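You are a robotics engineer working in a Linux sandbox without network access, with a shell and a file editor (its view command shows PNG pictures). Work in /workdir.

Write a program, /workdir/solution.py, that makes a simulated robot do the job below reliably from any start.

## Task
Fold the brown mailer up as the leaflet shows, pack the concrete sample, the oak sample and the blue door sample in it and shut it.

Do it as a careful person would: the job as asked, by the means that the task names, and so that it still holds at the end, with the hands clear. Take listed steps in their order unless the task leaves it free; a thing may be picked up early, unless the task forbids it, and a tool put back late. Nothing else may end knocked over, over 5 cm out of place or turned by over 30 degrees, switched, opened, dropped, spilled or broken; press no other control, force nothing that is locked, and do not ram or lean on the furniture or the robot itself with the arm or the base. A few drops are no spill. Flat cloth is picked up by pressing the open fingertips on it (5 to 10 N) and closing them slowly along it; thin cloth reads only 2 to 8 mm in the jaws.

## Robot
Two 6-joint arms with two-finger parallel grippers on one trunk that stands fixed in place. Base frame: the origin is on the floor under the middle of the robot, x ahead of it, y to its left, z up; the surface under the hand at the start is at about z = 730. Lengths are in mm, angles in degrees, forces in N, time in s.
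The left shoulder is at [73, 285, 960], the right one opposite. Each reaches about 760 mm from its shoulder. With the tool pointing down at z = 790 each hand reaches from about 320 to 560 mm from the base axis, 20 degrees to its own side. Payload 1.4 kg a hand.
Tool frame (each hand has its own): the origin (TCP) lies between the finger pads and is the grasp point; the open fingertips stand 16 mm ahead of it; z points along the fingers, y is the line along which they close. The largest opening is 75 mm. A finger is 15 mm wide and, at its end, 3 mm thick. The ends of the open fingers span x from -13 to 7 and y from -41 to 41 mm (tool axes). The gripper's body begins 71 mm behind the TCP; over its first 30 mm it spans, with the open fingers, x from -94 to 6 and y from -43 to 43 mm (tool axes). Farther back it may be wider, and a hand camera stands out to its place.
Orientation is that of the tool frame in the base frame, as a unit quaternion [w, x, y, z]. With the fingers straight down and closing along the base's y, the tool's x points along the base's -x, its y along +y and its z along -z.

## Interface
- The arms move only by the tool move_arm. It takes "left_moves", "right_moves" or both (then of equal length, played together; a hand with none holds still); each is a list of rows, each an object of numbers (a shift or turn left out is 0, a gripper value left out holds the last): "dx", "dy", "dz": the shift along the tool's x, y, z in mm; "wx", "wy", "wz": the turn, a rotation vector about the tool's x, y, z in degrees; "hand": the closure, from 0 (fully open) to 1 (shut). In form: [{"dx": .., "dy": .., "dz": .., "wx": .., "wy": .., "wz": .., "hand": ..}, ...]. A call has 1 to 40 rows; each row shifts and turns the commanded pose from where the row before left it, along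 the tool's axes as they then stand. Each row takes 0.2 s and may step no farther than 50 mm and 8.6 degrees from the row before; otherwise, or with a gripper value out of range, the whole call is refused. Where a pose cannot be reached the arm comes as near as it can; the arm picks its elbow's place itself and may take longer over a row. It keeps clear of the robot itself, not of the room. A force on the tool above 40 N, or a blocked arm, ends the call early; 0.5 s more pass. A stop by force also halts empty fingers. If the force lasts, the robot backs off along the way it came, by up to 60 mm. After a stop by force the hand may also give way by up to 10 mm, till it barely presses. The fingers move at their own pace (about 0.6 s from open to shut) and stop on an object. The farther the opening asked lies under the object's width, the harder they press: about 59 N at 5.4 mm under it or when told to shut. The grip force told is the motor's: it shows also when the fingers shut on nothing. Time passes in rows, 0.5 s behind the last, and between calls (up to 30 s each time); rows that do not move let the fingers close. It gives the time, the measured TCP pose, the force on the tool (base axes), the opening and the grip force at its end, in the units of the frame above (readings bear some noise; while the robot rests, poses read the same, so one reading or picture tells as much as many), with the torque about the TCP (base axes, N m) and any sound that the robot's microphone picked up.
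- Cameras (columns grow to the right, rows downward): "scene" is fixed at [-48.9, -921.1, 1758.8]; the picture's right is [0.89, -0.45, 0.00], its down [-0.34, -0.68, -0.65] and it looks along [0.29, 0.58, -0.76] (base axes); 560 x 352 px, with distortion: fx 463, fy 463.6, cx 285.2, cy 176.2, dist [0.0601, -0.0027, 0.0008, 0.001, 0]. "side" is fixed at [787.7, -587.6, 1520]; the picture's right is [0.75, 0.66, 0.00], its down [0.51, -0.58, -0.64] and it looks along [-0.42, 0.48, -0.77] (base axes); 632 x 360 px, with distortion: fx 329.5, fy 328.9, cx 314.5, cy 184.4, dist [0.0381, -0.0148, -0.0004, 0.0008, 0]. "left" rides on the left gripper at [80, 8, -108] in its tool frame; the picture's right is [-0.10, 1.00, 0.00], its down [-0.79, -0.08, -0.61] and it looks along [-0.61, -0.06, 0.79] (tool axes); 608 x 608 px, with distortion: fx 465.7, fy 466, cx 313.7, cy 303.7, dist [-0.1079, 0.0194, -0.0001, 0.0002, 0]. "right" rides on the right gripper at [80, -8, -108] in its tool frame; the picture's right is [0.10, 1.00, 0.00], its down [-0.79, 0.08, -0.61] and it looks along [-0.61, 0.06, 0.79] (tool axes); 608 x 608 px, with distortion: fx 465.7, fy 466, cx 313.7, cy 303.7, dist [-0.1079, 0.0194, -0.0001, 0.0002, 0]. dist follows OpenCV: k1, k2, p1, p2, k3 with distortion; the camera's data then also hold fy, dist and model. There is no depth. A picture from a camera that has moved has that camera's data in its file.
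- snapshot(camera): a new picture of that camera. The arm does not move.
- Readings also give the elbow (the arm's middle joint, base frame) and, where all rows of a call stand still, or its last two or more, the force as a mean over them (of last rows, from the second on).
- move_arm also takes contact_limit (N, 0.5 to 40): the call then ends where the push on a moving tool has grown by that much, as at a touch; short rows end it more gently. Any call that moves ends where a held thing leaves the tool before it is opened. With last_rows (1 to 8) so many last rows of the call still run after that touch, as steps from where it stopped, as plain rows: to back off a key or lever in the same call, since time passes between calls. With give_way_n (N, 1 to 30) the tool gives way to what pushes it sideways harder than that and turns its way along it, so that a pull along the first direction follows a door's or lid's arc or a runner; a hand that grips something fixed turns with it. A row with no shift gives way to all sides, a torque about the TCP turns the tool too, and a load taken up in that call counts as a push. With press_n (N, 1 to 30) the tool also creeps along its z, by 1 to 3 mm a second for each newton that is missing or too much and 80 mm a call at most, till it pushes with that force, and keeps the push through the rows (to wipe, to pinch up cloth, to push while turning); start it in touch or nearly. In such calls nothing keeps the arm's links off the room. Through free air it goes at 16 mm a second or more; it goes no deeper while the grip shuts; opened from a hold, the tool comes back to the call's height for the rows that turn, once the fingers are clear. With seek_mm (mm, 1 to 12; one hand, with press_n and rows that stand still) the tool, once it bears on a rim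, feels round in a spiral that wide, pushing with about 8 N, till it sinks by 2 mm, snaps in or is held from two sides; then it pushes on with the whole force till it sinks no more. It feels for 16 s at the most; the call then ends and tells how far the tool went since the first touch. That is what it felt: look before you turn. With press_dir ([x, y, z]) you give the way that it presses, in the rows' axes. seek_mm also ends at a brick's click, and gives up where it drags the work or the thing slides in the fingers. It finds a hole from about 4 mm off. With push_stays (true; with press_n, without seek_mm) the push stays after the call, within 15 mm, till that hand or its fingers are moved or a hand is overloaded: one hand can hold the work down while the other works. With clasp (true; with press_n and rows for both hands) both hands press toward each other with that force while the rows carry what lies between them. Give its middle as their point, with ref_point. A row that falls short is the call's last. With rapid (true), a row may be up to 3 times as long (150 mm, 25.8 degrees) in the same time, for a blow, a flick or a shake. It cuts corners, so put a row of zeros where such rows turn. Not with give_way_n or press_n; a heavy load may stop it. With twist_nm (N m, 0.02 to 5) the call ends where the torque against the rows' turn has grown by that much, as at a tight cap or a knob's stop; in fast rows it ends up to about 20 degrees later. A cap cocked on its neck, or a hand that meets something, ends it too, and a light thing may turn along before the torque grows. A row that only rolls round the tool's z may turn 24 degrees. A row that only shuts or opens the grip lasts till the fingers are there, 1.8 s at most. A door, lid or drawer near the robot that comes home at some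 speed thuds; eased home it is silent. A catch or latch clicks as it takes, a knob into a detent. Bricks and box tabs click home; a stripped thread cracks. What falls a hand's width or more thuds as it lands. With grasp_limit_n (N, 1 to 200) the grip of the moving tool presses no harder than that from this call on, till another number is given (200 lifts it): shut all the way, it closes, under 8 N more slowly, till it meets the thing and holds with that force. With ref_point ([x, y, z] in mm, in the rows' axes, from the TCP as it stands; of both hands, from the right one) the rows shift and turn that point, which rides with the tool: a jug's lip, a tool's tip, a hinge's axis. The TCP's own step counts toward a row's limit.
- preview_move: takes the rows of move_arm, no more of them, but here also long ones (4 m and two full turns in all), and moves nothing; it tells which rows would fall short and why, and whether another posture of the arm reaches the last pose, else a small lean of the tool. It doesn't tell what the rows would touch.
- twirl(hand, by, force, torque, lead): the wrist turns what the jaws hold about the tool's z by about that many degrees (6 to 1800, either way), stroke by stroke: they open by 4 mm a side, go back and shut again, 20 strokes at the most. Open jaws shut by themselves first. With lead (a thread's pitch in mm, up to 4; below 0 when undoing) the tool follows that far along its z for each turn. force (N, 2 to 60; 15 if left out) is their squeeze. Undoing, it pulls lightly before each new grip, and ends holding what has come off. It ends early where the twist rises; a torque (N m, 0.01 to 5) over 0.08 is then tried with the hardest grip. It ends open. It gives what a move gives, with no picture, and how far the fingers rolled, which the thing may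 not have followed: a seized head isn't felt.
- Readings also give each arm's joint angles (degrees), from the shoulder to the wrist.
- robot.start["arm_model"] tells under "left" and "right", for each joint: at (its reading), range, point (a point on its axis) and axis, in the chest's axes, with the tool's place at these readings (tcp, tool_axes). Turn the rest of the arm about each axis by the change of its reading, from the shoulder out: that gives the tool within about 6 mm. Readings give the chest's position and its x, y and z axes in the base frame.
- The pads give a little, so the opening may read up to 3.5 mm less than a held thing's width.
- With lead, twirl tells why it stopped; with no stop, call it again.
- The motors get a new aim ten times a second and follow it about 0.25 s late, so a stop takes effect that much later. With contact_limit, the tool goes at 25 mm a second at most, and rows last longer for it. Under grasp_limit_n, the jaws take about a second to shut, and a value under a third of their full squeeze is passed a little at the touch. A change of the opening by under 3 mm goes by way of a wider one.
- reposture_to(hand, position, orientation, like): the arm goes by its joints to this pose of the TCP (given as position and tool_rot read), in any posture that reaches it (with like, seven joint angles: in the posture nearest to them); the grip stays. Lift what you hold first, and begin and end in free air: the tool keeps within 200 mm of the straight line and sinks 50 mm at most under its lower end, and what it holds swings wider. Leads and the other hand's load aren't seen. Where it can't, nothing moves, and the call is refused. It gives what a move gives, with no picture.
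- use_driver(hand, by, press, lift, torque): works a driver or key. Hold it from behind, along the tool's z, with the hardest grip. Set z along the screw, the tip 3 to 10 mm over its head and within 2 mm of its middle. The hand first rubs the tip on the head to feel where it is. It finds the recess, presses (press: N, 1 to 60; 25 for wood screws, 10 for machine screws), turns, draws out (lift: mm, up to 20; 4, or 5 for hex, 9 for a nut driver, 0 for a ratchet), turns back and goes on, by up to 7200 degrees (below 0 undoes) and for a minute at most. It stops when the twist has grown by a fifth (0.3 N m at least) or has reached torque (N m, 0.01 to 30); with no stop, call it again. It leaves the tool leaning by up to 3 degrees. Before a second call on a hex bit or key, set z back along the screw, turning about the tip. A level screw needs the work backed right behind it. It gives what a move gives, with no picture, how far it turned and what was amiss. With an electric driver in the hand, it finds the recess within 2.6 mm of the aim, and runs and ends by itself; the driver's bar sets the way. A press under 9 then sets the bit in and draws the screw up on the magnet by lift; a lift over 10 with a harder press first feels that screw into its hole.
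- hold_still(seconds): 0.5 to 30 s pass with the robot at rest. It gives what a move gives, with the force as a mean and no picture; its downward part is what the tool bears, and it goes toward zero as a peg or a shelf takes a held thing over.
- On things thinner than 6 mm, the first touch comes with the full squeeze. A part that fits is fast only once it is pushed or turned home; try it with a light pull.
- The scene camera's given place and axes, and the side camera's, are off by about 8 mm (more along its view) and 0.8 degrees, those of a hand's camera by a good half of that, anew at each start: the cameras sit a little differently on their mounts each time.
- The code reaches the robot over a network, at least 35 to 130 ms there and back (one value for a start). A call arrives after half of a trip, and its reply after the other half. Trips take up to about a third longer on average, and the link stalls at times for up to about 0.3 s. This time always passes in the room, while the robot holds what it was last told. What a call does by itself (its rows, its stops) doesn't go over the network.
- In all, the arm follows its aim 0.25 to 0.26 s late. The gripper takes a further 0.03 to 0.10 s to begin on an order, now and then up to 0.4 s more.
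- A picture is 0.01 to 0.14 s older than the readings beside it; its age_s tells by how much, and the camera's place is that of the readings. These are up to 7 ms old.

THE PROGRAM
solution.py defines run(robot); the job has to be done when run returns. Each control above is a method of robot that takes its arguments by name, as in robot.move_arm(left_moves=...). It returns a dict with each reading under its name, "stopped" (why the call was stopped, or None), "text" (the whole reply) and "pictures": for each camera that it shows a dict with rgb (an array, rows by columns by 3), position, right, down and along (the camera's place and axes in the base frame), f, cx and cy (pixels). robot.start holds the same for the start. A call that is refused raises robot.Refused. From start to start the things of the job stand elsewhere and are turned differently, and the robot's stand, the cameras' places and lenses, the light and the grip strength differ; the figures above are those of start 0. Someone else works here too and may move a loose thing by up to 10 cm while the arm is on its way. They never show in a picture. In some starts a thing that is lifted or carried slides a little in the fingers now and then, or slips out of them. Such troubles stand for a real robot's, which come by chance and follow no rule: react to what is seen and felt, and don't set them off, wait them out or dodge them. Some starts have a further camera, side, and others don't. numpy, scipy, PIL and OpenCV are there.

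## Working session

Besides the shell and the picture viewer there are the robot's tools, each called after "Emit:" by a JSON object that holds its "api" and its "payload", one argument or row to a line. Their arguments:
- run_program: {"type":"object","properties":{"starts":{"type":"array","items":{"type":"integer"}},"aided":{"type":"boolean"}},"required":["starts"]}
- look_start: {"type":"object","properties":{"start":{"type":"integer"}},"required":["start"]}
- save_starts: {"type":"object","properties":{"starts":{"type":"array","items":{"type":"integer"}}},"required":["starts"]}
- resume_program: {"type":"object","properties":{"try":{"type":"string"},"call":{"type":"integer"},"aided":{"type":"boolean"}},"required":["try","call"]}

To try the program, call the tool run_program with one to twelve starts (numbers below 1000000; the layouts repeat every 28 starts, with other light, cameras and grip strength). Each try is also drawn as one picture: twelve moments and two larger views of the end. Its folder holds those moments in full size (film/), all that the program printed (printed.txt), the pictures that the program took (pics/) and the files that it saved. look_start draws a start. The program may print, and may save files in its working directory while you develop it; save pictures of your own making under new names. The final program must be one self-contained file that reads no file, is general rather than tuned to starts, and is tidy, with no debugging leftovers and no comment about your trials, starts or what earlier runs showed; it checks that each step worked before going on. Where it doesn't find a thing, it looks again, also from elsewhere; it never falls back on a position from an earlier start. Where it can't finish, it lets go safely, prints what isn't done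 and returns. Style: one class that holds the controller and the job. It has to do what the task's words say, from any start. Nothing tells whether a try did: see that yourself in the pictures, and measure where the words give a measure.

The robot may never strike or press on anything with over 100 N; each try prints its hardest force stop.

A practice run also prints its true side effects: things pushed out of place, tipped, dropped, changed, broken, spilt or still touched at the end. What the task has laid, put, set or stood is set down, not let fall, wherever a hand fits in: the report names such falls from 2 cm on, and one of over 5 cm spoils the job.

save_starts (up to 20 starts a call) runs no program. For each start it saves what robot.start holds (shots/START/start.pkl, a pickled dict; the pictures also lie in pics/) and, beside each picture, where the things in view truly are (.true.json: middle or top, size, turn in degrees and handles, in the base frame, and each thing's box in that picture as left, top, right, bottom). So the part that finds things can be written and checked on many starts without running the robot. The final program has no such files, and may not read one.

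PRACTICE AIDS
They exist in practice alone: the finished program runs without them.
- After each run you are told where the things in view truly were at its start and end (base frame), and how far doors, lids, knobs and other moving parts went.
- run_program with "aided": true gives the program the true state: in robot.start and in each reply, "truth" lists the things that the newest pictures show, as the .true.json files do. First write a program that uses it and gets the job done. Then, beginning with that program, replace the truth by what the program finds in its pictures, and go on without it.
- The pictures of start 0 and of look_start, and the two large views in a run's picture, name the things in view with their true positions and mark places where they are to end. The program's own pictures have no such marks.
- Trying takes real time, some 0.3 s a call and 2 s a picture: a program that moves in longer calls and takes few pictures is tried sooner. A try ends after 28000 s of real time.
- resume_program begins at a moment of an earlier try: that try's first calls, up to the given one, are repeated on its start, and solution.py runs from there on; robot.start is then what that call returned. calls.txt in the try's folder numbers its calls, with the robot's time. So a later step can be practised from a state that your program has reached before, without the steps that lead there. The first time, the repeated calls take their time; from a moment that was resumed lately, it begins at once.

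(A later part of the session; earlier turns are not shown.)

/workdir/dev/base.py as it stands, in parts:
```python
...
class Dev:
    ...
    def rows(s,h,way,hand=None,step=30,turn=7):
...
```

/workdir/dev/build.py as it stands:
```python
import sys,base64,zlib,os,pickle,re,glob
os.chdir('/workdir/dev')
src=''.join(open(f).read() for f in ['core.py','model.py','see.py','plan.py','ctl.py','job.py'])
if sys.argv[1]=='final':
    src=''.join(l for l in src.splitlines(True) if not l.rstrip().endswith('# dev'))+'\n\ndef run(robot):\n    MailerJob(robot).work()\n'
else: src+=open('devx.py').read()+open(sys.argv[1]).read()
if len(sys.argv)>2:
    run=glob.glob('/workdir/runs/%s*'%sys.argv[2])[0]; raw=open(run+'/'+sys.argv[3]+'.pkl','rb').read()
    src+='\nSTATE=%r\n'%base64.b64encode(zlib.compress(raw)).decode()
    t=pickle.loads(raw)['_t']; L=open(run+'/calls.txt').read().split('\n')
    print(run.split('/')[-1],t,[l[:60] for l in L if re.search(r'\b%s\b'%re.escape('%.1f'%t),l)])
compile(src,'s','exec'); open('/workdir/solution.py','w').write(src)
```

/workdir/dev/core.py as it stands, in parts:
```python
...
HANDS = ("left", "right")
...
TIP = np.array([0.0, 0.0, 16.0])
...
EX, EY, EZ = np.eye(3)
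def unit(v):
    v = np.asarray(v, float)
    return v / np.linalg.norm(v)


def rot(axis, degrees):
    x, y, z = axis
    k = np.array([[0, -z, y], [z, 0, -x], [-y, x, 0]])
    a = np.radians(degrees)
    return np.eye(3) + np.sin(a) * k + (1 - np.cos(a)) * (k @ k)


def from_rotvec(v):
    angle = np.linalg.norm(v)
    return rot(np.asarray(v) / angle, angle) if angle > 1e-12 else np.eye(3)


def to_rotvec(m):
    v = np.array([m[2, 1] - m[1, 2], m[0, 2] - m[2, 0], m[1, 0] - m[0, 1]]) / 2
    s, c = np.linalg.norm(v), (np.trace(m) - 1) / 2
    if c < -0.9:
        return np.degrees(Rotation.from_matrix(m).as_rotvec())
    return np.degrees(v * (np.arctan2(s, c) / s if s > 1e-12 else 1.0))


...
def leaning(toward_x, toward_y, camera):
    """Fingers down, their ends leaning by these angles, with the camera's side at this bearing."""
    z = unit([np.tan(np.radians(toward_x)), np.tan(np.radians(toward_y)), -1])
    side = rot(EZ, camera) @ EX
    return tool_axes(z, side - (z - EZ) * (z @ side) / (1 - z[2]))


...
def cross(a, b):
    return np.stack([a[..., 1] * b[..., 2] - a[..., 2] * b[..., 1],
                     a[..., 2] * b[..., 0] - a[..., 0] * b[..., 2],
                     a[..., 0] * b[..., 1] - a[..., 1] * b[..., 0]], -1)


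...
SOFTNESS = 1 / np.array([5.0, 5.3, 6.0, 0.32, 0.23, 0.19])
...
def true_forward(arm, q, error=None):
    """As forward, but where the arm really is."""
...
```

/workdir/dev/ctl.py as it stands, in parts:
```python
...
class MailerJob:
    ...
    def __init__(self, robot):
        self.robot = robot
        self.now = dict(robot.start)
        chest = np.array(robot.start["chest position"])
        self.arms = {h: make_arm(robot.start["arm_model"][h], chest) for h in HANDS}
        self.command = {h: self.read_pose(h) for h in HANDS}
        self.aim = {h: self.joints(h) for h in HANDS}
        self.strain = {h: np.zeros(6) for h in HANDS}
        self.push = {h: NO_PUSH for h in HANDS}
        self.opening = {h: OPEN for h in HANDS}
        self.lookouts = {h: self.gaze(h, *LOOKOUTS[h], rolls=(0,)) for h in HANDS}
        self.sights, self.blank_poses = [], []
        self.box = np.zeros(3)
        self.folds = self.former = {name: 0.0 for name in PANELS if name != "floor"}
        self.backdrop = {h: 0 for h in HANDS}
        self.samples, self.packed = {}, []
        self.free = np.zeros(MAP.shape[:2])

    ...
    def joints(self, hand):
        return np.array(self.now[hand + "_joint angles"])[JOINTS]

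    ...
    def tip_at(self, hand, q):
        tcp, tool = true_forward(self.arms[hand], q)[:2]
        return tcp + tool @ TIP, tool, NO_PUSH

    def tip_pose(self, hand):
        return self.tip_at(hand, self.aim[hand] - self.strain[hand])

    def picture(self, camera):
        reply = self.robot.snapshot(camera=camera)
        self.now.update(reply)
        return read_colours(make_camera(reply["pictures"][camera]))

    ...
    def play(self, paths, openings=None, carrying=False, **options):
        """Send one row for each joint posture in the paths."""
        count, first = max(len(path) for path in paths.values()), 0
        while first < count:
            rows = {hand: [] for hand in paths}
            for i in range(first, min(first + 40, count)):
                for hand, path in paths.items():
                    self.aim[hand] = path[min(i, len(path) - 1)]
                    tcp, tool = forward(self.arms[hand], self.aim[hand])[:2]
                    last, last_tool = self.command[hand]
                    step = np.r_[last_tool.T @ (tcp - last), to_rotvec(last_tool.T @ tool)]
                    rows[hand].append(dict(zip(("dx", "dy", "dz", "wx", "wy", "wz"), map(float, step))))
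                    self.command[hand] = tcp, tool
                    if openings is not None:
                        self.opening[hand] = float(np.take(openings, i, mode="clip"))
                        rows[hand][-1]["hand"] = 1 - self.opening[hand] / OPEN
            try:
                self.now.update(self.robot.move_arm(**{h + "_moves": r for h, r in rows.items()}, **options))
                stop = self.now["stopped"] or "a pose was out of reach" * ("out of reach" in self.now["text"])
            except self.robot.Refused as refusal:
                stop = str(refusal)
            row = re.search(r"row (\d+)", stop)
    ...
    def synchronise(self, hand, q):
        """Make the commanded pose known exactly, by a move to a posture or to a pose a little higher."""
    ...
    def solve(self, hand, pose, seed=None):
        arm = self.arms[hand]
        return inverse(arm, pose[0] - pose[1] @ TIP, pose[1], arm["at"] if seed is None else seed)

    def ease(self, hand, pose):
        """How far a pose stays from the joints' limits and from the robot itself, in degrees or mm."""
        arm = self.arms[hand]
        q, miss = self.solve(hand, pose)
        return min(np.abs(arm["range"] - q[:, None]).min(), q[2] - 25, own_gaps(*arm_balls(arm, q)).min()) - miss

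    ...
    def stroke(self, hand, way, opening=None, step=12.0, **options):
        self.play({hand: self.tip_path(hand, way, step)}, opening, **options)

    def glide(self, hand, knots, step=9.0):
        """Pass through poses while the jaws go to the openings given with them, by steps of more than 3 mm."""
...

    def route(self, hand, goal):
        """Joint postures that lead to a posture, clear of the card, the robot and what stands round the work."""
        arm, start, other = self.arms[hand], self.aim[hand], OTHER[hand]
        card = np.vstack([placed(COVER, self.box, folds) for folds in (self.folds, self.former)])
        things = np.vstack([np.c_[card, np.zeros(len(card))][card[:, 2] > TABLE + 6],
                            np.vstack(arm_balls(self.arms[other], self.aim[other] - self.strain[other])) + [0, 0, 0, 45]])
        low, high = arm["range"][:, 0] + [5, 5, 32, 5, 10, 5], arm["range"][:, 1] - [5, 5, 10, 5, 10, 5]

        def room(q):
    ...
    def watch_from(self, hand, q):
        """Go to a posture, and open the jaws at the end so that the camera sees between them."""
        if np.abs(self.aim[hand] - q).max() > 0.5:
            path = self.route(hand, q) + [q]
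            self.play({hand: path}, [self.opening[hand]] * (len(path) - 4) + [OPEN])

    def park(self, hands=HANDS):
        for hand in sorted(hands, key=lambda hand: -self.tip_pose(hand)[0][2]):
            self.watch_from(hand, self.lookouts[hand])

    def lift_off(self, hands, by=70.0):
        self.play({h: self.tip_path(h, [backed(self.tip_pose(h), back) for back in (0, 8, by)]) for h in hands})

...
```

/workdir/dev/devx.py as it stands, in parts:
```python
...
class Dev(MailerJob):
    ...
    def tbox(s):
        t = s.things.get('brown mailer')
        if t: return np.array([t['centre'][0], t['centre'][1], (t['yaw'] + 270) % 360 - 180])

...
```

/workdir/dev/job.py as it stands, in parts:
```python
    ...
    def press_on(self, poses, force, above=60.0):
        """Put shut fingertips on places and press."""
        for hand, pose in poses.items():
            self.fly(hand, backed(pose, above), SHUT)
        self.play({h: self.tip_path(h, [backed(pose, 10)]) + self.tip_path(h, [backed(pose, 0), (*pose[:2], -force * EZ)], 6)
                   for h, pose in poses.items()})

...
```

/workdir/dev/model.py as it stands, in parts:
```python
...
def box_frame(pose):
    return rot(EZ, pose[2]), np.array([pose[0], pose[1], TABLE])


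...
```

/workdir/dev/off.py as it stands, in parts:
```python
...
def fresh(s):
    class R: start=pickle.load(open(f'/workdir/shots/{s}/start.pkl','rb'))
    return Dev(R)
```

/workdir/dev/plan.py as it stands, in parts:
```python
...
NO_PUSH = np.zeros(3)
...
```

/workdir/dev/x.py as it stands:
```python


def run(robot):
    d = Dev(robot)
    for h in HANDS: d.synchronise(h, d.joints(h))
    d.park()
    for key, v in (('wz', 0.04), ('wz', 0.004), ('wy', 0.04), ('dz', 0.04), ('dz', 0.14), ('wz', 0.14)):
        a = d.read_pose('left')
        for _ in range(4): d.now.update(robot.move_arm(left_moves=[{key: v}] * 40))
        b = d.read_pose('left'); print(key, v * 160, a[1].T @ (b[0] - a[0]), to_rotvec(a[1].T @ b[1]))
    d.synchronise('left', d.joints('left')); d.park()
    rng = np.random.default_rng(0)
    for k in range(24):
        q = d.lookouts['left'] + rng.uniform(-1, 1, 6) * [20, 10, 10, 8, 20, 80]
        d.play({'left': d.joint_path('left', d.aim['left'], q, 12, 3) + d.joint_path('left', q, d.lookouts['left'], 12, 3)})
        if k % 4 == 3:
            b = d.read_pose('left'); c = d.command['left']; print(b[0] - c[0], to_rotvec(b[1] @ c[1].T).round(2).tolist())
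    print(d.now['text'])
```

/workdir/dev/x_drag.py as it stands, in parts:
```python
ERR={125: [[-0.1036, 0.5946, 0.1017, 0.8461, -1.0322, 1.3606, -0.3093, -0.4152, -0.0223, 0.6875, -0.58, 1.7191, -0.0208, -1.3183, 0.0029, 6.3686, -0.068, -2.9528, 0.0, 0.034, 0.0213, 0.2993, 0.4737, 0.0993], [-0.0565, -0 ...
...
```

```bash
cd /workdir/dev; cat devx.py; cat ev.py lk.py dry.py off.py
```

```text
import pickle, time, os, traceback
np.set_printoptions(suppress=True, linewidth=250, precision=1)
SHORT = {'front wall': 'front', 'back wall': 'back', 'lid': 'lid', 'tuck flap': 'tuck'}
for _s in ('left', 'right'):
    for _a, _b in (('front ear', 'front ear'), ('back ear', 'back ear'), ('outer wall', 'outer'), ('wall top', 'top'), ('inner wall', 'inner'), ('lid wing', 'wing')):
        SHORT[_s + ' ' + _a] = _s + ' ' + _b
ABBR = lambda k: k.replace('left ', 'L').replace('right ', 'R').replace('front ear', 'fe').replace('back ear', 'be').replace('outer', 'o').replace('inner', 'i').replace('wing', 'w').replace('top', 't')
def slim(c): return {**{k: c[k] for k in ('at', 'axes', 'f', 'c', 'dist')}, 'png': cv2.imencode('.png', c['rgb'])[1]}
def fat(c): return read_colours(dict(c, rgb=cv2.imdecode(c['png'], 1)))
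class Halt(Exception): pass


class Dev(MailerJob):
    cheat = False; stop = None; nlook = 0; tf = {}; things = {}; _a = {}

    def log(s, *a):
        with open('log.txt', 'a') as f: print('%.0f' % s.now['time'], *a, file=f)

    def absorb(s):
        tr = s.now.get('truth', [])
        s.tf = {**s.tf, **{SHORT[t['name'][13:]]: t['now'] for t in tr if t['name'][13:] in SHORT}}
        s.things = {**s.things, **{t['name']: t for t in tr}}

    def thing(s, name): return next((t for k, t in s.things.items() if k.startswith(name)), None)

    def tbox(s):
        t = s.things.get('brown mailer')
        if t: return np.array([t['centre'][0], t['centre'][1], (t['yaw'] + 270) % 360 - 180])

    def boxoff(s):
        if s.tbox() is None: return np.zeros(3)
        d = s.tbox() - s.box; return np.r_[rot(EZ, s.box[2])[:2, :2].T @ d[:2], wrap(d[2])]

    def picture(s, camera):
        c = super().picture(camera); s.absorb(); return c

    def play(s, paths, openings=None, carrying=False, **o):
        try: super().play(paths, openings, carrying, **o)
        finally: s.note(traceback.extract_stack()[-4:-1], list(paths))

    def wait(s, t): super().wait(t); s.note([], [])

    def note(s, st, hands):
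        s.absorb(); f = lambda v: '(%.0f %.0f %.0f)' % tuple(v); R, t = box_frame(s.box)
        o = ['   ' + '>'.join(x.name for x in st[-3:] if x.name not in ('stroke', '<lambda>', 'achieve'))]
        for h in hands:
            tip = s.tip_at(h, s.joints(h))[0]
            o += [h[0] + f(R.T @ (tip - t)), 'e' + f(R.T @ (tip - s.tip_pose(h)[0])), 'F' + f(R.T @ s.now[h + '_contact_force']), 'w%.0f' % s.now[h + '_grip_width']]
        a = {ABBR(k): round(v) for k, v in s.tf.items()}; ch = {k: v for k, v in a.items() if v != s._a.get(k, 0)}; s._a = a
        d = s.boxoff()
        if abs(d - s.__dict__.get('_d', 0)).max() > 1.2: o += ['box' + f(d)]; s._d = d
        if s.things.get('brown mailer', {}).get('tilt', 0) > 0: o += ['tilt%d' % s.things['brown mailer']['tilt']]
        s.log(*o, ' '.join('%s=%d' % kv for kv in ch.items()), s.now.get('stopped') or '', *[l for l in s.now['text'].split('\n') if 'heard' in l])

    def keep(s, cams, hoped):
        s.nlook += 1
        pickle.dump(dict(cams=[slim(c) for c in cams], hoped=hoped, box=s.box, folds=s.folds, former=s.former, tbox=s.tbox(), tf=s.tf,
                         backdrop={h: np.packbits(v) if np.ndim(v) else 0 for h, v in s.backdrop.items()}), open('look%02d.pkl' % s.nlook, 'wb'))

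    def compare(s, agree, hoped):
        e = {k: s.folds[k] - v for k, v in s.tf.items()}
        s.log('LOOK', s.nlook, s.box, 'off', s.boxoff(), 'n', agree, ' '.join('%s=%.0f%+.0f' % (ABBR(k), s.tf[k], v) for k, v in e.items() if abs(v) > 3 or k in hoped))
        if s.cheat:
            s.folds = s.former = {**s.folds, **s.tf}
            if abs(s.boxoff()).max() > 8: s.box = s.tbox(); s.log('CHEAT box')

    def soff(s, name, p):
        t = s.thing(name)
        return '' if not t else '%.0f,%.0f/%.0f' % (*(p[:2] - np.array(t['centre'][:2])), wrap(2 * (p[2] - t['yaw'] - 90)) / 2)

    def keep_samples(s, cams, found):
        s.log('SAMPLES', *['| %s %s %s' % (n, s.soff(n, f[0][0]) if f else '', ' '.join('%.2f' % x[1] for x in f)) for n, f in found.items()])
        pickle.dump(dict(cams=[slim(c) for c in cams], box=s.box, folds=s.folds, things=s.things), open('samples%04d.pkl' % s.now['time'], 'wb'))

    def log_sample(s, name, shows, cam): s.log('close', name, s.samples[name], s.soff(name, s.samples[name]), '%.2f' % shows)

    def keep_inside(s):
        c = s.view('left'); pickle.dump(dict(cams=[slim(c)], box=s.box, folds=s.folds, things=s.things), open('inside%04d.pkl' % s.now['time'], 'wb'))
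        s.log('inside', s.inside())

    def inside(s):
        if s.tbox() is None: return ''
        R, t = box_frame(s.tbox())
        return ' '.join('%s%s/%.0f/%d' % (n[:3], R.T @ (x['centre'] - t), wrap(2 * (x['yaw'] + 90 - s.tbox()[2])) / 2, x['tilt']) for n in SLOTS for x in [s.thing(n)] if x)

    def mark(s, name):
        s.wait(.5); d = {k: v for k, v in s.__dict__.items() if k not in ('robot', 'now', 'stop', 'cheat')}; d['_t'] = s.now['time']
        pickle.dump(d, open(name + '.pkl', 'wb')); s.log('MARK', name, s._a)
        if name == s.stop: raise Halt

    def go(s, *stages):
        try:
            for f in stages: f()
        except Halt: pass
        except Exception: print(traceback.format_exc()[-900:])
        print('t%.0f' % s.now['time'], {k: v for k, v in s._a.items() if v})


def resume(robot):
    import base64, zlib
    d = Dev.__new__(Dev); d.__dict__.update(pickle.loads(zlib.decompress(base64.b64decode(STATE)))); d.robot = robot; d.now = dict(robot.start)
    return d
exec(open('/workdir/dev/lk.py').read())
import sys
for run in sys.argv[1:]:
    folds={n:0. for n in PANELS if n!='floor'}; print('==',run); T=0
    for n in range(1,len(glob.glob(glob.glob('/workdir/runs/%s*'%run)[0]+'/look*.pkl'))+1):
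        d=get(run,n); cams=d['cams']; hoped=dict(d['hoped']); t0=time.time()
        if run.startswith('063'):
            if not hoped and folds['front']>55 and d['tf']['front']>84: hoped={'front':86}
            if hoped=={'front':72}: hoped={'front':85,'left front ear':-12,'right front ear':-12}
        pose,f=rough_box(cams,d['box'],{**folds,**hoped},{k:folds[k] for k in hoped})
        pose,folds,ag=fine_box(cams,pose,f,hoped); T+=time.time()-t0
        e=' '.join('%s=%.0f%+.0f'%(ABBR(k),v,folds[k]-v) for k,v in d['tf'].items() if abs(folds[k]-v)>4)
        o=d['tbox']-pose
        if e or np.abs(o).max()>7: print(n,np.r_[o[:2],wrap(o[2])].round(),ag,e,'|',*map(ABBR,hoped if len(hoped)<4 else []))
    print('s/look',round(T/n,1))
exec(open('/workdir/dev/off.py').read())
def get(run,n):
    d=pickle.load(open(glob.glob('/workdir/runs/%s*'%run)[0]+'/look%02d.pkl'%n,'rb'))
    cams=[]
    for h,c in zip(HANDS,d['cams']):
        c=fat(c); b=d['backdrop'][h]; b=np.unpackbits(b).reshape(608,608) if np.ndim(b) else 0
        cams.append(dict(c,card=c['card']*(1-b),doubt=0.15,back=b))
    d['cams']=cams; return d
def draw(cam,pose,folds,col=(255,0,0),im=None):
    im=cam['rgb'].copy() if im is None else im
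    for p in np.split(project(cam,placed(OUTLINES,pose,folds)),OUTLINE_ENDS): cv2.polylines(im,[np.rint(p*8).astype(np.int32)],True,col,1,cv2.LINE_AA,3)
    return im
exec(open('off.py').read())
import vis,sys
class Dry(Dev):
    def log(s,*a):
        if a[0] in ('MISS','MISS fly','CROWDED','nudge'): print('  ',s.step,*a)
        if a[0]=='STEP': s.step=a[1]
    step='';rows=0
    def play(s,paths,openings=None,carrying=False,**o):
        s.rows+=max(map(len,paths.values()))+2.5
        for h,p in paths.items():
            s.aim[h]=p[-1]; s.now[h+'_joint angles']=np.insert(p[-1],2,0)
            if openings is not None: s.opening[h]=float(np.atleast_1d(openings)[-1]); s.now[h+'_grip_width']=max(s.opening[h],47)
    def synchronise(s,h,q): pass
    def wait(s,t): s.rows+=5*t
    def look(s,hoped=None):
        s.former,s.folds=s.folds,{**s.folds,**(hoped or {})}; s.park(); s.former=s.folds
    def find_blank(s): pass
    def take_sights(s,r): pass
    def note_backdrop(s): pass
    def keep_inside(s): pass
    def mark(s,n): print(n,round(s.rows/5),end='; ')
    def find_samples(s): s.watch_from('left',s.gaze('left',*BENCH_VIEWS[1])); s.free=(MAP[...,1]<295)&(MAP[...,0]>200)
    def close_look(s,name,pose): s.fly("left", backed(pose, 90), 69.0)
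for k in map(int,sys.argv[1:]):
    class R: start=pickle.load(open(f'/workdir/shots/{k}/start.pkl','rb'))
    d=Dry(R); T=vis.truth(k); R_,t=vis.truepose(T); d.box=np.array([*t[:2],np.degrees(np.arctan2(R_[1,0],R_[0,0]))])
    d.samples={n:np.array([*t['centre'][:2],t['yaw']+90]) for n in SLOTS for kk,t in T.items() if kk.startswith(n)}
    t0=time.time(); print('start',k); d.work(); print(round(d.rows/5),'s sim',round(time.time()-t0),'s cpu')
import pickle,glob
exec(''.join(open('/workdir/dev/'+f).read() for f in ['core.py','model.py','see.py','plan.py','ctl.py','job.py','devx.py']))
Dev.log=lambda s,*a:print(*a)
def load(run,name):
    d=Dev.__new__(Dev); d.__dict__.update(pickle.load(open(glob.glob('/workdir/runs/%s*'%run)[0]+'/'+name+'.pkl','rb'))); return d
def fresh(s):
    class R: start=pickle.load(open(f'/workdir/shots/{s}/start.pkl','rb'))
    return Dev(R)
```

```bash
cd /workdir/runs; ls | tail -12; for r in 063*; do echo $r; grep -c LOOK $r/log.txt; done; grep -E "shut_lid" $(ls -d 063*start0*)/log.txt | cut -c1-190 | head -24
```

```text
062_start1
062_start11
062_start9
063_start0
063_start23
063_start26
063_start4
063_start5
063_start7
064_start5
064_start7
065_start0
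063_start0
30
063_start23
35
063_start26
33
063_start4
24
063_start5
27
063_start7
10
1059    shut_lid>fly l(99 31 62) e(4 3 -0) F(-5 0 1) w0  
1062    shut_lid l(71 30 20) e(3 2 -2) F(3 0 -2) w0  
1065    shut_lid>fly r(30 -4 263) e(-4 -4 1) F(-3 -3 -2) w49  
1066    shut_lid r(30 -1 229) e(-3 -1 2) F(-0 0 1) w49 lid=7 tuck=54 
1073    shut_lid>glide r(-13 -1 90) e(11 -1 5) F(-3 -1 7) w67 box(-0 -3 0) lid=64 tuck=118 Rw=89 
1075    shut_lid>glide r(-20 -1 90) e(13 -1 4) F(1 0 7) w75 lid=68 tuck=106 
1076    shut_lid r(-22 -1 78) e(11 -1 2) F(-2 -2 17) w75 lid=83 tuck=100 
1084    shut_lid r(-34 -3 137) e(0 -3 -0) F(0 0 -1) w74 lid=82 tuck=96 
1085    shut_lid>lift_off l(76 92 51) e(2 2 -4) F(-1 0 -1) w0  
```

```bash
cd /workdir/runs; grep -E "roll_side" $(ls -d 063*start0*)/log.txt | cut -c1-200 | head -44
```

```text
710    roll_side>grip_ear>fly l(12 99 123) e(-0 -1 0) F(-2 2 -0) w52  
712    roll_side>grip_ear l(46 101 51) e(-0 1 1) F(-4 5 -0) w52  
713    roll_side>grip_ear l(46 100 52) e(-0 0 1) F(0 0 1) w2 Lbe=90 
716    roll_side>grip_ear l(26 106 34) e(-4 6 -8) F(-6 2 25) w2 box(-4 -1 1) back=88 
719    roll_side>tip_lid_back>fly r(-0 -36 131) e(-2 -1 -0) F(-0 0 1) w0  
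721    roll_side>tip_lid_back r(100 -34 133) e(-0 1 2) F(-5 0 3) w0 box(9 -9 7) Lbe=84 lid=-18 tuck=13 
726    roll_side>tip_lid_back r(13 -37 142) e(-1 -2 -1) F(2 0 -0) w0 lid=-4 
733    roll_side>slip_under>fly r(-2 -280 48) e(-2 -1 -1) F(2 -2 -1) w0  
734    roll_side>slip_under r(-2 -265 8) e(-2 -2 -3) F(-0 -0 1) w0  
736    roll_side>slip_under r(-2 -254 4) e(-2 -17 0) F(-2 -19 13) w0 Ri=12 
748    roll_side>glide r(17 -92 31) e(5 -0 4) F(-1 -0 1) w34 box(7 -7 5) Lo=1 Lbe=86 Ro=90 Rfe=90 Rt=99 Ri=55 
750    roll_side r(16 -96 30) e(6 4 4) F(3 2 -1) w34 Ri=56 
750    roll_side r(13 -101 29) e(3 -2 3) F(-2 -2 3) w9 box(7 -4 4) Lo=0 Lbe=88 Rt=72 Ri=108 
752    roll_side r(14 -101 24) e(4 -2 4) F(-3 -2 10) w10 Rt=81 Ri=99  heard: click, click
754    roll_side r(10 -101 21) e(0 -2 1) F(-0 -0 -1) w14 Rt=82 Ri=98 
756    roll_side>let_go l(35 101 46) e(4 1 3) F(0 -0 -1) w2 Lbe=87 
756    roll_side>let_go l(33 101 43) e(3 1 1) F(1 -1 -1) w30  
758    roll_side>let_go>lift_off l(-36 98 110) e(1 -2 0) F(1 -1 -2) w30 back=87 
759    roll_side>let_go r(9 -101 20) e(-1 -2 0) F(0 -1 -0) w11  
760    roll_side>let_go r(9 -101 20) e(-1 -2 0) F(-1 -0 0) w30 Ri=97 
762    roll_side>let_go>lift_off r(-48 -101 90) e(3 -2 -3) F(2 -1 -1) w30  
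787    roll_side>brace>fly r(-59 -100 102) e(-2 -1 1) F(1 -1 1) w36 box(-6 -2 0)  
789    roll_side>brace r(10 -100 21) e(-0 -0 0) F(-3 -1 5) w36 box(-3 -1 0) Rt=83 Ri=96 
792    roll_side>brace r(12 -99 22) e(2 1 1) F(-1 1 3) w9 box(1 -1 -1) Rt=85 Ri=95 
793    roll_side>brace r(7 -100 16) e(-3 -1 -4) F(-8 0 25) w9 Rt=86 
796    roll_side>tip_lid_back>fly l(4 35 132) e(3 -0 0) F(-1 2 1) w0 Ri=94 
799    roll_side>tip_lid_back l(100 37 135) e(-0 2 3) F(-5 2 2) w0 back=84 lid=-18 
803    roll_side>tip_lid_back l(18 35 143) e(4 -0 0) F(1 -3 -2) w0 lid=-4 
807    roll_side>slip_under>fly l(2 278 48) e(2 -1 -0) F(-0 1 1) w0 Li=11 
808    roll_side>slip_under l(1 261 11) e(1 -2 -0) F(-1 1 2) w0  
810    roll_side>slip_under l(0 243 4) e(0 6 -1) F(-4 13 10) w0 Li=12 Rt=87 
823    roll_side>glide l(18 89 33) e(6 -2 6) F(-1 3 3) w33 Li=63 Lt=90 Lo=90 Lfe=90 Lbe=90 Rt=88 Ri=92 
824    roll_side l(17 93 31) e(7 -7 5) F(3 -3 0) w33 Li=66 Lo=89 Lfe=89 Lbe=89 front=84 
825    roll_side l(15 100 31) e(5 1 5) F(1 -1 3) w8 Li=111 Lt=69 Lo=90 Lfe=90 Lbe=90 Rt=89 
826    roll_side l(15 101 25) e(5 2 5) F(-2 2 10) w10 Li=100 Lt=80  heard: click, click
827    roll_side l(12 100 21) e(2 0 1) F(1 -1 2) w12 Li=99 
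829    roll_side>let_go r(13 -99 22) e(3 1 2) F(1 1 5) w9  
830    roll_side>let_go r(14 -99 22) e(4 1 2) F(-0 1 2) w30 box(2 -3 -1) Ri=91 
831    roll_side>let_go>lift_off r(-53 -100 92) e(-2 -1 -1) F(3 -1 -0) w30  
832    roll_side>let_go l(13 100 22) e(3 0 2) F(0 -1 2) w12  
833    roll_side>let_go l(14 98 22) e(4 -1 2) F(1 -1 2) w30 box(-1 2 -4)  
835    roll_side>let_go>lift_off l(-50 103 93) e(1 3 -0) F(-1 3 0) w30  
```

```bash
cd /workdir/dev; cut -c1-220 x_drag.py | grep -v "^ERR" | head -34; cat ../runs/064_start7/log.txt | cut -c1-170 | tail -40
```

```text
def run(robot):
    d = Dev(robot); d.cheat = True; data = []
    e = ERR[min(ERR, key=lambda k: abs(k - robot.start['pictures']['scene']['position'][0]))]
    for h, v in zip(HANDS, e): d.arms[h]['error'] = np.array(v); d.synchronise(h, d.joints(h))
    d.park(); d.picture('scene'); d.box = d.tbox(); rng = np.random.default_rng(0)
    def rec(h, path, **o):
        q0 = d.joints(h); d.play({h: path}, 0.0); data.append((h, q0, np.array(path), d.joints(h)))
    for h in HANDS:
        for k in range(14):
            while True:
                pose = (rng.uniform((330, -380 if h == 'right' else -200, 800), (540, 0 if h == 'right' else 150, 860)), leaning(rng.uniform(-10, 50), rng.uniform(-50, 50), rng.uniform(90, 270)), NO_PUSH)
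                if d.ease(h, pose) > 10: break
            rec(h, d.route(h, d.solve(h, pose)[0]))
            for j in range(3):
                pose = (pose[0] + rng.normal(0, [12, 12, 8][j], 3), pose[1], NO_PUSH); rec(h, d.tip_path(h, [pose], 10))
        d.park([h])
    pickle.dump((d.arms, data), open('fric.pkl', 'wb'))
    sg = 1
    for force, lean, step in ((6, 0, 12), (6, 0, 12), (3, 0, 12), (14, 0, 12), (24, 0, 12), (6, 0, 35), (6, 0, 4), (6, 15, 12), (6, 35, 12), (14, 35, 12), (6, 50, 12)):
        b = d.tbox(); d.box = b; R, t = box_frame(b); p = R @ [70, 0, 5] + t; v = np.array([0, 60. * sg, 0]); sg = -sg
        out = unit(np.r_[p[:2] - [60, -300], 0]); tool = tool_axes(out * np.sin(np.radians(lean)) - EZ * np.cos(np.radians(lean)), -out)
        try:
            d.press_on({'right': (p, tool)}, force, 40); a = d.tip_at('right', d.joints('right'))[0]
            d.stroke('right', [(p + v * .1, tool, force * (.5 * unit(v) - EZ)), (p + v, tool, force * (.5 * unit(v) - EZ))], step=step); c = d.tip_at('right', d.joints('right'))[0]
            R, t = box_frame(d.tbox()); print(force, lean, step, 'tip %.0f card %.0f turn %.0f' % ((c - a)[1], (R @ [70, 0, 5] + t - p)[1], d.tbox()[2] - b[2]), end=' | ')
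            d.lift_off(['right'], 40)
        except Setback as e: print(e)
200    run>press_on>fly r(69 0 45) e(-1 0 -0) F(4 1 -1) w0 box(0 0 0)  
202    <module>>run>press_on r(70 1 0) e(0 1 -5) F(-4 -1 1) w0  
204    <module>>run r(62 -64 0) e(-1 -4 -5) F(3 2 3) w0 box(-5 -21 0)  
205    <module>>run>lift_off r(63 -60 43) e(-0 -0 -2) F(-3 -1 1) w0  
206    run>press_on>fly r(70 1 45) e(0 1 0) F(-5 -0 1) w0 box(0 0 0)  
208    <module>>run>press_on r(69 1 2) e(-1 1 -3) F(-5 -0 1) w0  
209    <module>>run r(79 65 4) e(2 6 -1) F(-3 -0 1) w0  
211    <module>>run>lift_off r(76 61 44) e(-1 1 -1) F(4 0 -1) w0  
212    run>press_on>fly r(69 0 45) e(-1 0 -0) F(4 1 -1) w0  
214    <module>>run>press_on r(69 0 -1) e(-1 0 -6) F(-3 -1 9) w0  
216    <module>>run r(62 -66 -1) e(-1 -7 -6) F(1 5 9) w0 box(-7 -46 -1)  
218    <module>>run>lift_off r(62 -60 44) e(-1 -1 -0) F(4 1 -2) w0  
219    run>press_on>fly r(69 -1 45) e(-1 -1 -0) F(-3 -0 -0) w0 box(0 0 0)  
221    <module>>run>press_on r(70 -0 -3) e(-0 -0 -8) F(-0 -0 21) w0  
223    <module>>run r(75 78 -3) e(-1 18 -8) F(1 -8 18) w0 box(4 68 1)  
226    <module>>run>lift_off r(76 61 44) e(-1 1 -1) F(1 1 -1) w0  
227    run>press_on>fly r(69 -0 45) e(-1 -0 -0) F(-2 -0 -0) w0 box(0 0 0)  
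229    <module>>run>press_on r(70 0 1) e(-0 0 -4) F(-0 1 1) w0  
230    <module>>run r(60 -64 0) e(-2 -4 -5) F(-3 2 3) w0 box(-5 -22 -1)  
232    <module>>run>lift_off r(62 -61 43) e(-0 -2 -2) F(-2 0 0) w0  
232    run>press_on>fly r(71 0 47) e(1 0 2) F(4 1 -1) w0 box(0 0 0)  
234    <module>>run>press_on r(70 -0 1) e(0 -0 -4) F(-1 -0 1) w0  
238    <module>>run r(80 68 0) e(4 9 -5) F(-3 -1 0) w0 box(0 4 0)  
240    <module>>run>lift_off r(76 59 44) e(-1 -1 -1) F(-1 -2 -1) w0  
241    run>press_on>fly r(60 -1 44) e(1 -0 0) F(4 0 -1) w0 box(0 0 0)  
242    <module>>run>press_on r(66 -0 1) e(-4 -0 -4) F(-3 -1 2) w0  
244    <module>>run r(60 -62 2) e(-4 -2 -3) F(3 3 4) w0 box(-2 -23 0)  
246    <module>>run>lift_off r(53 -60 43) e(0 1 -0) F(2 0 -1) w0  
247    run>press_on>fly r(48 -2 37) e(1 -0 -0) F(2 -0 -2) w0 box(0 0 0)  
249    <module>>run>press_on r(66 -0 2) e(-4 -0 -3) F(-2 -1 4) w0  
251    <module>>run r(72 64 2) e(-5 4 -3) F(-3 -2 5) w0 box(6 27 0)  
252    <module>>run>lift_off r(53 59 36) e(-1 1 -2) F(3 -0 -2) w0  
253    run>press_on>fly r(46 -3 37) e(-1 -0 -0) F(-0 0 -0) w0 box(0 0 0)  
255    <module>>run>press_on r(64 -1 -0) e(-6 -1 -5) F(-1 0 13) w0  
257    <module>>run r(63 -86 0) e(-1 -26 -5) F(3 1 8) w0  
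259    <module>>run>lift_off r(41 -62 37) e(1 0 -1) F(2 0 -1) w0 box(-2 1 0)  
260    run>press_on>fly r(40 -4 32) e(1 0 1) F(0 -1 1) w0 box(0 0 0)  
262    <module>>run>press_on r(68 0 3) e(-2 0 -2) F(-4 -0 12) w0  
264    <module>>run r(74 69 4) e(-2 10 -1) F(-1 -0 4) w0 box(4 6 0)  
266    <module>>run>lift_off r(46 56 31) e(0 -0 1) F(2 1 -3) w0  
```

```bash
cd /workdir/runs; for r in 063_start7 063_start5; do echo == $r; grep -E "slide|LOOK" $r/log.txt | cut -c1-170 | head -26; done
```

```text
== 063_start7
105 LOOK 1 [ 437.  -192.3    7.3] off [-0.1 -0.7 -0.3] n 528 
107 slide [ 437.  -192.3    7.3] 14 14 [array([ 60., 140.,   5.]), array([  20., -240.,    5.])]
114    slide_blank>drag>press_on l(58 142 3) e(-2 2 -2) F(-2 2 9) w0 r(17 -238 1) e(-3 2 -4) F(-3 2 1) w0  
118    slide_blank>drag l(-61 203 3) e(7 -6 -2) F(1 0 5) w0 r(-107 -171 2) e(2 0 -3) F(2 -0 -1) w0 box(-57 39 9)  
120    slide_blank>drag>lift_off l(-71 215 52) e(0 1 -2) F(1 -1 -1) w0 r(-109 -171 54) e(-1 -0 -1) F(-1 1 -1) w0  
125 LOOK 2 [ 374.7 -158.6   17. ] off [-0.1 -1.4  0. ] n 482 
125 slide [ 374.7 -158.6   17. ] 42 54 [array([-40., 100.,   5.]), array([120., -80.,   5.])]
137    slide_blank>drag>press_on l(-41 101 3) e(-1 1 -2) F(1 -2 7) w0 r(117 -79 1) e(-3 1 -4) F(-3 0 3) w0 back=-1 
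147    slide_blank>drag l(152 37 3) e(-1 7 -2) F(-3 5 12) w0 r(-87 5 3) e(1 0 -2) F(-1 0 -0) w0 box(85 -56 -40) back=0 
149    slide_blank>drag>lift_off l(138 54 45) e(-0 2 -2) F(3 -4 -1) w0 r(-89 5 54) e(-1 0 -1) F(2 -1 -2) w0 box(85 -57 -40)  
154 LOOK 3 [ 472.7 -185.7  -23. ] off [ 1.2 -2.   0. ] n 528 
154 slide [ 472.7 -185.7  -23. ] 18 18 [array([-40., 240.,   5.]), array([60.,  0.,  5.])]
163    slide_blank>drag>press_on l(-42 240 4) e(-2 -0 -1) F(-1 -1 10) w0 r(56 -1 2) e(-4 -1 -3) F(-0 -1 3) w0  
167    slide_blank>drag l(-228 246 1) e(2 1 -4) F(1 -0 0) w0 r(-131 5 2) e(0 1 -3) F(0 -1 -1) w0 box(-37 0 0)  
169    slide_blank>drag>lift_off l(-231 246 53) e(0 1 -2) F(0 -0 -2) w0 r(-132 4 54) e(-1 -1 -1) F(0 -0 -0) w0  
174 LOOK 4 [ 438.2 -170.6  -22.8] off [ 0.9 -0.1 -0.2] n 514 
174 slide [ 438.2 -170.6  -22.8] 14 14 [array([-20., 240.,   5.]), array([ 80., -20.,   5.])]
183    slide_blank>drag>press_on l(-21 241 4) e(-1 1 -1) F(0 -1 8) w0 r(77 -21 1) e(-3 -1 -4) F(-1 -1 1) w0  
187    slide_blank>drag l(-164 245 1) e(1 1 -4) F(4 -0 -1) w0 r(-66 -15 1) e(0 0 -4) F(-1 -1 0) w0 box(-35 5 4)  
188    slide_blank>drag>lift_off l(-167 246 54) e(-1 1 -1) F(1 0 -2) w0 r(-67 -15 54) e(-2 0 -1) F(-0 1 -1) w0  
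194 LOOK 5 [ 408.1 -150.1  -18.9] off [ 0.5 -1.9 -0.1] n 521 
194 slide [ 408.1 -150.1  -18.9] 10 10 [array([  0., 240.,   5.]), array([100., -40.,   5.])]
202    slide_blank>drag>press_on l(-1 240 3) e(-1 0 -2) F(-2 0 8) w0 r(97 -41 2) e(-3 -1 -3) F(1 1 0) w0  
205    slide_blank>drag l(-93 236 3) e(10 -1 -2) F(3 -1 5) w0 r(-3 -42 1) e(-0 1 -4) F(-2 -1 0) w0 box(-31 0 5)  
206    slide_blank>drag>lift_off l(-106 239 54) e(-0 2 -1) F(-1 -0 -1) w0 r(-4 -43 54) e(-1 0 -1) F(1 1 -2) w0  
212 LOOK 6 [ 378.8 -138.6  -13.9] off [ 0.6 -1.3 -0.1] n 512 
== 063_start5
130 LOOK 1 [ 262.  -133.4  -10.7] off [-0.2  1.4 -0.3] n 560 
133 slide [ 262.  -133.4  -10.7] 9 9 [array([100., 140.,   5.]), array([ 200., -140.,    5.])]
140    slide_blank>drag>press_on l(97 143 4) e(-3 3 -1) F(-3 2 6) w0 r(200 -139 4) e(0 1 -1) F(-2 0 6) w0  
142    slide_blank>drag l(181 157 4) e(-9 1 -1) F(1 -1 8) w0 r(281 -128 4) e(-10 -4 -1) F(2 -0 7) w0 box(64 8 1)  
144    slide_blank>drag>lift_off l(172 163 51) e(-1 -1 -0) F(3 -2 -1) w0 r(280 -126 53) e(1 0 -0) F(3 -1 -1) w0  
150 LOOK 2 [ 326.7 -139.3   -9.9] off [-0.1  2.3 -0.1] n 689 
150 slide [ 326.7 -139.3   -9.9] 41 42 [array([-40.,  60.,   5.]), array([180., -20.,   5.])]
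160    slide_blank>drag>press_on l(-42 62 4) e(-1 2 -1) F(2 -1 4) w0 r(180 -20 4) e(0 0 -1) F(-3 -2 8) w0  
170    slide_blank>drag l(158 59 4) e(-4 4 -1) F(-3 2 12) w0 r(-24 -90 4) e(-0 1 -1) F(1 -0 -1) w0 box(13 35 -64)  
172    slide_blank>drag>lift_off l(137 72 45) e(-1 2 -2) F(3 -2 -1) w0 r(-26 -89 54) e(-2 1 -1) F(1 1 -2) w0  
177 LOOK 3 [ 346.6 -109.6  -74.2] off [-2.4  1.1  0.2] n 577 
177 slide [ 346.6 -109.6  -74.2] 13 13 [array([-80.,  40.,   5.]), array([180., 100.,   5.])]
186    slide_blank>drag>press_on l(-81 39 5) e(-1 -1 -0) F(2 1 4) w0 r(180 97 4) e(0 -3 -1) F(-0 -1 5) w0  
189    slide_blank>drag l(-53 136 4) e(-10 -14 -1) F(1 -1 12) w0 r(202 48 4) e(1 10 -1) F(-0 4 6) w0 box(-5 34 -21)  
191    slide_blank>drag>lift_off l(-58 138 51) e(2 0 0) F(0 -1 -1) w0 r(199 35 55) e(-2 -0 0) F(0 0 -2) w0 box(-5 35 -21)  
197 LOOK 4 [377.5 -98.8 -95.3] off [-3.9  1.1  0.3] n 610 
197 slide [377.5 -98.8 -95.3] 4 4 [array([-120.,   20.,    5.]), array([180., 100.,   5.])]
205    slide_blank>drag>press_on l(-121 17 5) e(-1 -3 -0) F(0 1 4) w0 r(179 98 4) e(-1 -2 -1) F(0 0 3) w0  
206    slide_blank>drag l(-135 49 4) e(-2 -6 -1) F(-0 -0 5) w0 r(171 107 4) e(3 -4 -1) F(0 3 7) w0 box(-10 10 0)  
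208    slide_blank>drag>lift_off l(-139 45 54) e(1 0 0) F(1 3 -0) w0 r(171 105 55) e(3 -2 0) F(-1 3 -1) w0  
214 LOOK 5 [386.4 -93.5 -95.6] off [-3.7  1.3  0.6] n 621 
291 LOOK 6 [386.8 -93.  -95.6] off [-3.1  1.   0.6] n 618 tuck=15+1
318 LOOK 7 [387.  -91.4 -95.8] off [-3.5  0.6  0.8] n 615 front=17-1
353 LOOK 8 [387.2 -90.6 -96. ] off [-3.7  0.5 -0. ] n 606 Lfe=-12+12 Rfe=-12+12 front=86+1
371 LOOK 9 [412.4 -68.6 -71.4] off [-2.3  1.4  0.4] n 734 
412 LOOK 10 [411.8 -66.3 -71.9] off [-2.2  0.9 -0.1] n 570 lid=12-1 back=78+1
```

```bash
cd /workdir/dev; cp ctl.py ctl_v2.py; cp job.py job_v2.py; cp see.py see_v2.py; cp plan.py plan_v2.py
python - <<'E'
import re
s=open('ctl.py').read()
s=s.replace('''                    step = np.r_[last_tool.T @ (tcp - last), to_rotvec(last_tool.T @ tool)]
                    rows[hand].append(dict(zip(("dx", "dy", "dz", "wx", "wy", "wz"), map(float, step))))
                    self.command[hand] = tcp, tool
''','''                    shift, turn = np.round(last_tool.T @ (tcp - last), 1), np.round(to_rotvec(last_tool.T @ tool), 2)
                    rows[hand].append(dict(zip(("dx", "dy", "dz", "wx", "wy", "wz"), map(float, (*shift, *turn)))))
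                    self.command[hand] = last + last_tool @ shift, last_tool @ from_rotvec(turn)
''')
s=s.replace('''"""Send one row for each joint posture in the paths."""''','''"""Send one row for each joint posture in the paths, rounded as the robot rounds them."""''')
s=s.replace('''            row = re.search(r"row (\\d+)", stop)
''','''            self.clicks += self.now["text"].count("click")
            row = re.search(r"row (\\d+)", stop)
''')
s=s.replace('''        self.sights, self.blank_poses = [], []
''','''        self.clicks = 0
        self.sights, self.blank_poses = [], []
''')
s=s.replace('''    def route(self, hand, goal):''','''    def lacking(self, hand, axes=(1, 1, 1)):
        """The further push that would bring the fingertips to where they are meant to be, along these axes."""
        arm, q = self.arms[hand], self.joints(hand)
        give = arm["error"][18:24]
        tcp, tool, points, joint_axes = true_forward(arm, q - (self.aim[hand] - q) * give / SOFTNESS)
        tip = tcp + tool @ TIP
        levers = cross(joint_axes, tip - points)
        compliance = levers.T @ (levers * np.radians(SOFTNESS + give)[:, None]) / 1000
        return np.linalg.solve(compliance, (self.tip_pose(hand)[0] - tip) * axes)

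    def steer(self, hand, knots, step=6.0, most=9.0):
        """Glide from pose to pose, and push harder or softer so that the fingertips keep to them."""
        extra = NO_PUSH
        for (tip, tool, push), opening in knots:
            self.glide(hand, [((tip, tool, push + extra), opening)], step)
            extra = limited(extra + 0.8 * self.lacking(hand), most)

    def route(self, hand, goal):''')
s=s.replace('''            self.watch_from(hand, self.lookouts[hand])
''','''            if np.abs(self.aim[hand] - self.lookouts[hand]).max() > 0.5:
                self.watch_from(hand, self.lookouts[hand])
                self.synchronise(hand, self.lookouts[hand])
''')
open('ctl.py','w').write(s)
s=open('core.py').read()
s=s.replace('''def rot(axis, degrees):''','''def limited(v, most):
    return v * min(1, most / (np.linalg.norm(v) + 1e-9))


def rot(axis, degrees):''',1)
open('core.py','w').write(s)
E
grep -n "heard\|click" ../runs/063_start0/calls.txt | head -3; grep -o "heard.*" ../runs/063*/log.txt | sort | uniq -c
cat > c.py <<'E'
exec(open('/workdir/dev/off.py').read())
d=fresh(0)
for cam in (180,90,0):
  for tilt in (0,10,15,20,27,35):
    r=300
    while d.ease('right',(np.array([60+r,-300,735.]),leaning(tilt,0,cam),0))>3: r+=5
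    print(cam,tilt,r,end=' | ')
  print()
E
python c.py; head -c 300 x_drag.py
```

```text
      2 ../runs/063_start0/log.txt:heard: click, click
      1 ../runs/063_start23/log.txt:heard: click, click
180 0 490 | 180 10 535 | 180 15 560 | 180 20 580 | 180 27 610 | 180 35 645 | 
90 0 530 | 90 10 575 | 90 15 600 | 90 20 620 | 90 27 650 | 90 35 680 | 
0 0 300 | 0 10 300 | 0 15 300 | 0 20 300 | 0 27 300 | 0 35 300 | 


ERR={125: [[-0.1036, 0.5946, 0.1017, 0.8461, -1.0322, 1.3606, -0.3093, -0.4152, -0.0223, 0.6875, -0.58, 1.7191, -0.0208, -1.3183, 0.0029, 6.3686, -0.068, -2.9528, 0.0, 0.034, 0.0213, 0.2993, 0.4737, 0.0993], [-0.0565, -0.2168, 0.4427, -0.7915, 0.3868, 2.3759, 0.1351, 0.1721, 0.0747, -2.8339, -0.84
```

```bash
cd /workdir/dev; grep "^ERR" x_drag.py > x.py; cat >> x.py <<'E'


def run(robot):
    d = Dev(robot); d.cheat = True
    e = ERR[min(ERR, key=lambda k: abs(k - robot.start['pictures']['scene']['position'][0]))]
    for h, v in zip(HANDS, e): d.arms[h]['error'] = np.array(v); d.synchronise(h, d.joints(h))
    d.park(); d.picture('scene'); d.box = d.tbox()
    sg = 1
    for force, lean, cam in ((18, 0, 180), (18, 10, 180), (18, 18, 180), (18, 26, 180), (18, 0, 90), (18, 10, 90), (18, 18, 90), (18, 26, 90), (18, 35, 90), (18, 18, 135), (18, 26, 135), (18, -10, 180)):
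        b = d.tbox(); d.box = b; R, t = box_frame(b); p = R @ [70, 0, 5] + t; v = np.array([0, 60. * sg, 0]); sg = -sg
        out = p[:2] - [60, -300]; tool = rot(EZ, np.degrees(np.arctan2(out[1], out[0]))) @ leaning(lean, 0, cam)
        try:
            d.press_on({'right': (p, tool)}, force, 40); a = d.tip_at('right', d.joints('right'))[0]
            d.stroke('right', [(p + v * .1, tool, force * (.35 * unit(v) - EZ)), (p + v, tool, force * (.35 * unit(v) - EZ))], step=12); c = d.tip_at('right', d.joints('right'))[0]
            R, t = box_frame(d.tbox()); print(force, lean, cam, 'tip %.0f card %.0f turn %.0f' % ((c - a)[1], (R @ [70, 0, 5] + t - p)[1], d.tbox()[2] - b[2]), d.lacking('right', (1, 1, 0)))
            d.lift_off(['right'], 40)
        except Setback as e: print(e)
E
python build.py x.py
```

```text
(no output)
```

Emit:
{"api": "run_program", "payload": {
  "starts": [5],
  "aided": true
}}

```text
start 5: the program ran to its end; ended at 104 s after 55 calls; force stops 3, the hardest at 40 N; side effects: none; picture: runs/066_start5/film.png
truly, at the start (base frame, mm): brown mailer middle [262.0, -132.0, 731.0], turned -101.0 degrees; concrete sample middle [279.0, 171.0, 738.0], turned -28.0 degrees; brown mailer inside top [266.0, -132.0, 733.0], turned -101.0 degrees; oak sample middle [193.0, 134.0, 738.0], turned -168.0 degrees; blue door sample middle [443.0, 108.0, 738.0], turned -116.0 degrees; brown mailer back wall middle [358.0, -150.0, 731.0], turned to -0.0 degrees (shut 90.0, open 0.0); brown mailer left inner wall middle [302.0, 84.0, 731.0], turned to 0.0 degrees (shut 90.0, open 0.0); brown mailer left back ear middle [380.0, -24.0, 731.0], turned to 0.0 degrees (shut 90.0, open 0.0); brown mailer left outer wall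 middle [287.0, 6.0, 731.0], turned to 0.0 degrees (shut 90.0, open 0.0); brown mailer left wall top middle [295.0, 45.0, 731.0], turned to 0.0 degrees (shut 90.0, open 0.0); brown mailer lid middle [453.0, -167.0, 731.0], turned to -0.0 degrees (shut 90.0, open 0.0); brown mailer front wall middle [166.0, -114.0, 731.0], turned to 0.0 degrees (shut 90.0, open 0.0); brown mailer right back ear middle [333.0, -275.0, 731.0], turned to 0.0 degrees (shut 90.0, open 0.0); brown mailer left lid wing middle [475.0, -50.0, 731.0], turned to 0.0 degrees (shut 90.0, open 0.0); brown mailer left front ear middle [190.0, 11.0, 731.0], turned to -0.0 degrees (shut 90.0, open 0.0); brown mailer right outer wall middle [236.0, -269.0, 731.0], turned to 0.0 degrees (shut 90.0, open 0.0)
truly, at the end (base frame, mm): brown mailer middle [286.0, -242.0, 731.0], turned -99.0 degrees; concrete sample middle [276.0, 202.0, 738.0], turned -26.0 degrees; brown mailer inside top [290.0, -243.0, 733.0], turned -99.0 degrees; oak sample middle [193.0, 134.0, 738.0], turned -168.0 degrees; blue door sample middle [443.0, 108.0, 738.0], turned -116.0 degrees; brown mailer back wall middle [383.0, -257.0, 731.0], turned to 0.0 degrees (shut 90.0, open 0.0); brown mailer lid middle [478.0, -272.0, 731.0], turned to -0.0 degrees (shut 90.0, open 0.0); brown mailer right back ear middle [362.0, -383.0, 732.0], turned to 0.5 degrees (shut 90.0, open 0.0); brown mailer left back ear middle [401.0, -131.0, 732.0], turned to 0.8 degrees (shut 90.0, open 0.0); brown mailer right outer wall middle [264.0, -381.0, 732.0], turned to 0.0 degrees (shut 90.0, open 0.0); brown mailer right lid wing middle [460.0, -390.0, 732.0], turned to 0.7 degrees (shut 90.0, open 0.0); brown mailer left lid wing middle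 [497.0, -154.0, 732.0], turned to 0.6 degrees (shut 90.0, open 0.0); brown mailer left outer wall middle [308.0, -104.0, 732.0], turned to 0.1 degrees (shut 90.0, open 0.0); brown mailer front wall middle [189.0, -227.0, 732.0], turned to 0.0 degrees (shut 90.0, open 0.0); brown mailer right wall top middle [258.0, -420.0, 732.0], turned to -0.0 degrees (shut 90.0, open 0.0); brown mailer left wall top middle [314.0, -64.0, 732.0], turned to -0.1 degrees (shut 90.0, open 0.0)
truly, parts that move: brown mailer back wall turns from 90 (shut) to 0 (open) degrees: -0 at the start, -0 to 0.1 on the way, 0 at the end; brown mailer left inner wall turns from 90 (shut) to 0 (open) degrees: 0 at the start, 0 to 0 on the way, -0 at the end; brown mailer left back ear turns from 90 (shut) to 0 (open) degrees: 0 at the start, 0 to 0.8 on the way, 0.8 at the end; brown mailer left outer wall turns from 90 (shut) to 0 (open) degrees: 0 at the start, 0 to 0.6 on the way, 0.1 at the end; brown mailer left wall top turns from 90 (shut) to 0 (open) degrees: 0 at the start, -0.2 to 0.3 on the way, -0.1 at the end; brown mailer lid turns from 90 (shut) to 0 (open) degrees: -0 at the start, -0 to 0.1 on the way, -0 at the end; brown mailer front wall turns from 90 (shut) to 0 (open) degrees: 0 at the start, 0 to 0 on the way, 0 at the end; brown mailer right back ear turns from 90 (shut) to 0 (open) degrees: 0 at the start, 0 to 0.6 on the way, 0.5 at the end
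18 0 180 tip 51 card 34 turn 1 [0.8 3.  1.5]
18 10 180 tip -53 card -40 turn 0 [-0.3 -2.5  2.3]
stopped in row 5 (right hand): the force on the tool passed its limit at 40 N (the readings are from after the stop); the commanded pose is now the measured one
18 26 180 tip -54 card -38 turn 1 [-7.3 -4.9 18.5]
stopped in row 6 (right hand): the force on the tool passed its limit at 40 N (the readings are from after the stop); the commanded pose is now the measured one
18 10 90 tip -55 card -46 turn 0 [-1.  -3.2  5.4]
stopped in row 5 (right hand): the force on the tool passed its limit at 40 N (the readings are from after the stop); the commanded pose is now the measured one
18 26 90 tip -59 card -50 turn 1 [ 1.4  1.3 -2.7]
18 35 90 tip 60 card 54 turn -1 [-2.6 -1.1  3.7]
18 18 135 tip -54 card -41 turn 0 [-1.9 -3.6  6.9]
18 26 135 tip 68 card 34 turn 1 [-10.9  -9.5  25.2]
18 -10 180 tip -53 card -43 turn 0 [-0.1 -2.9 -0.8]
```

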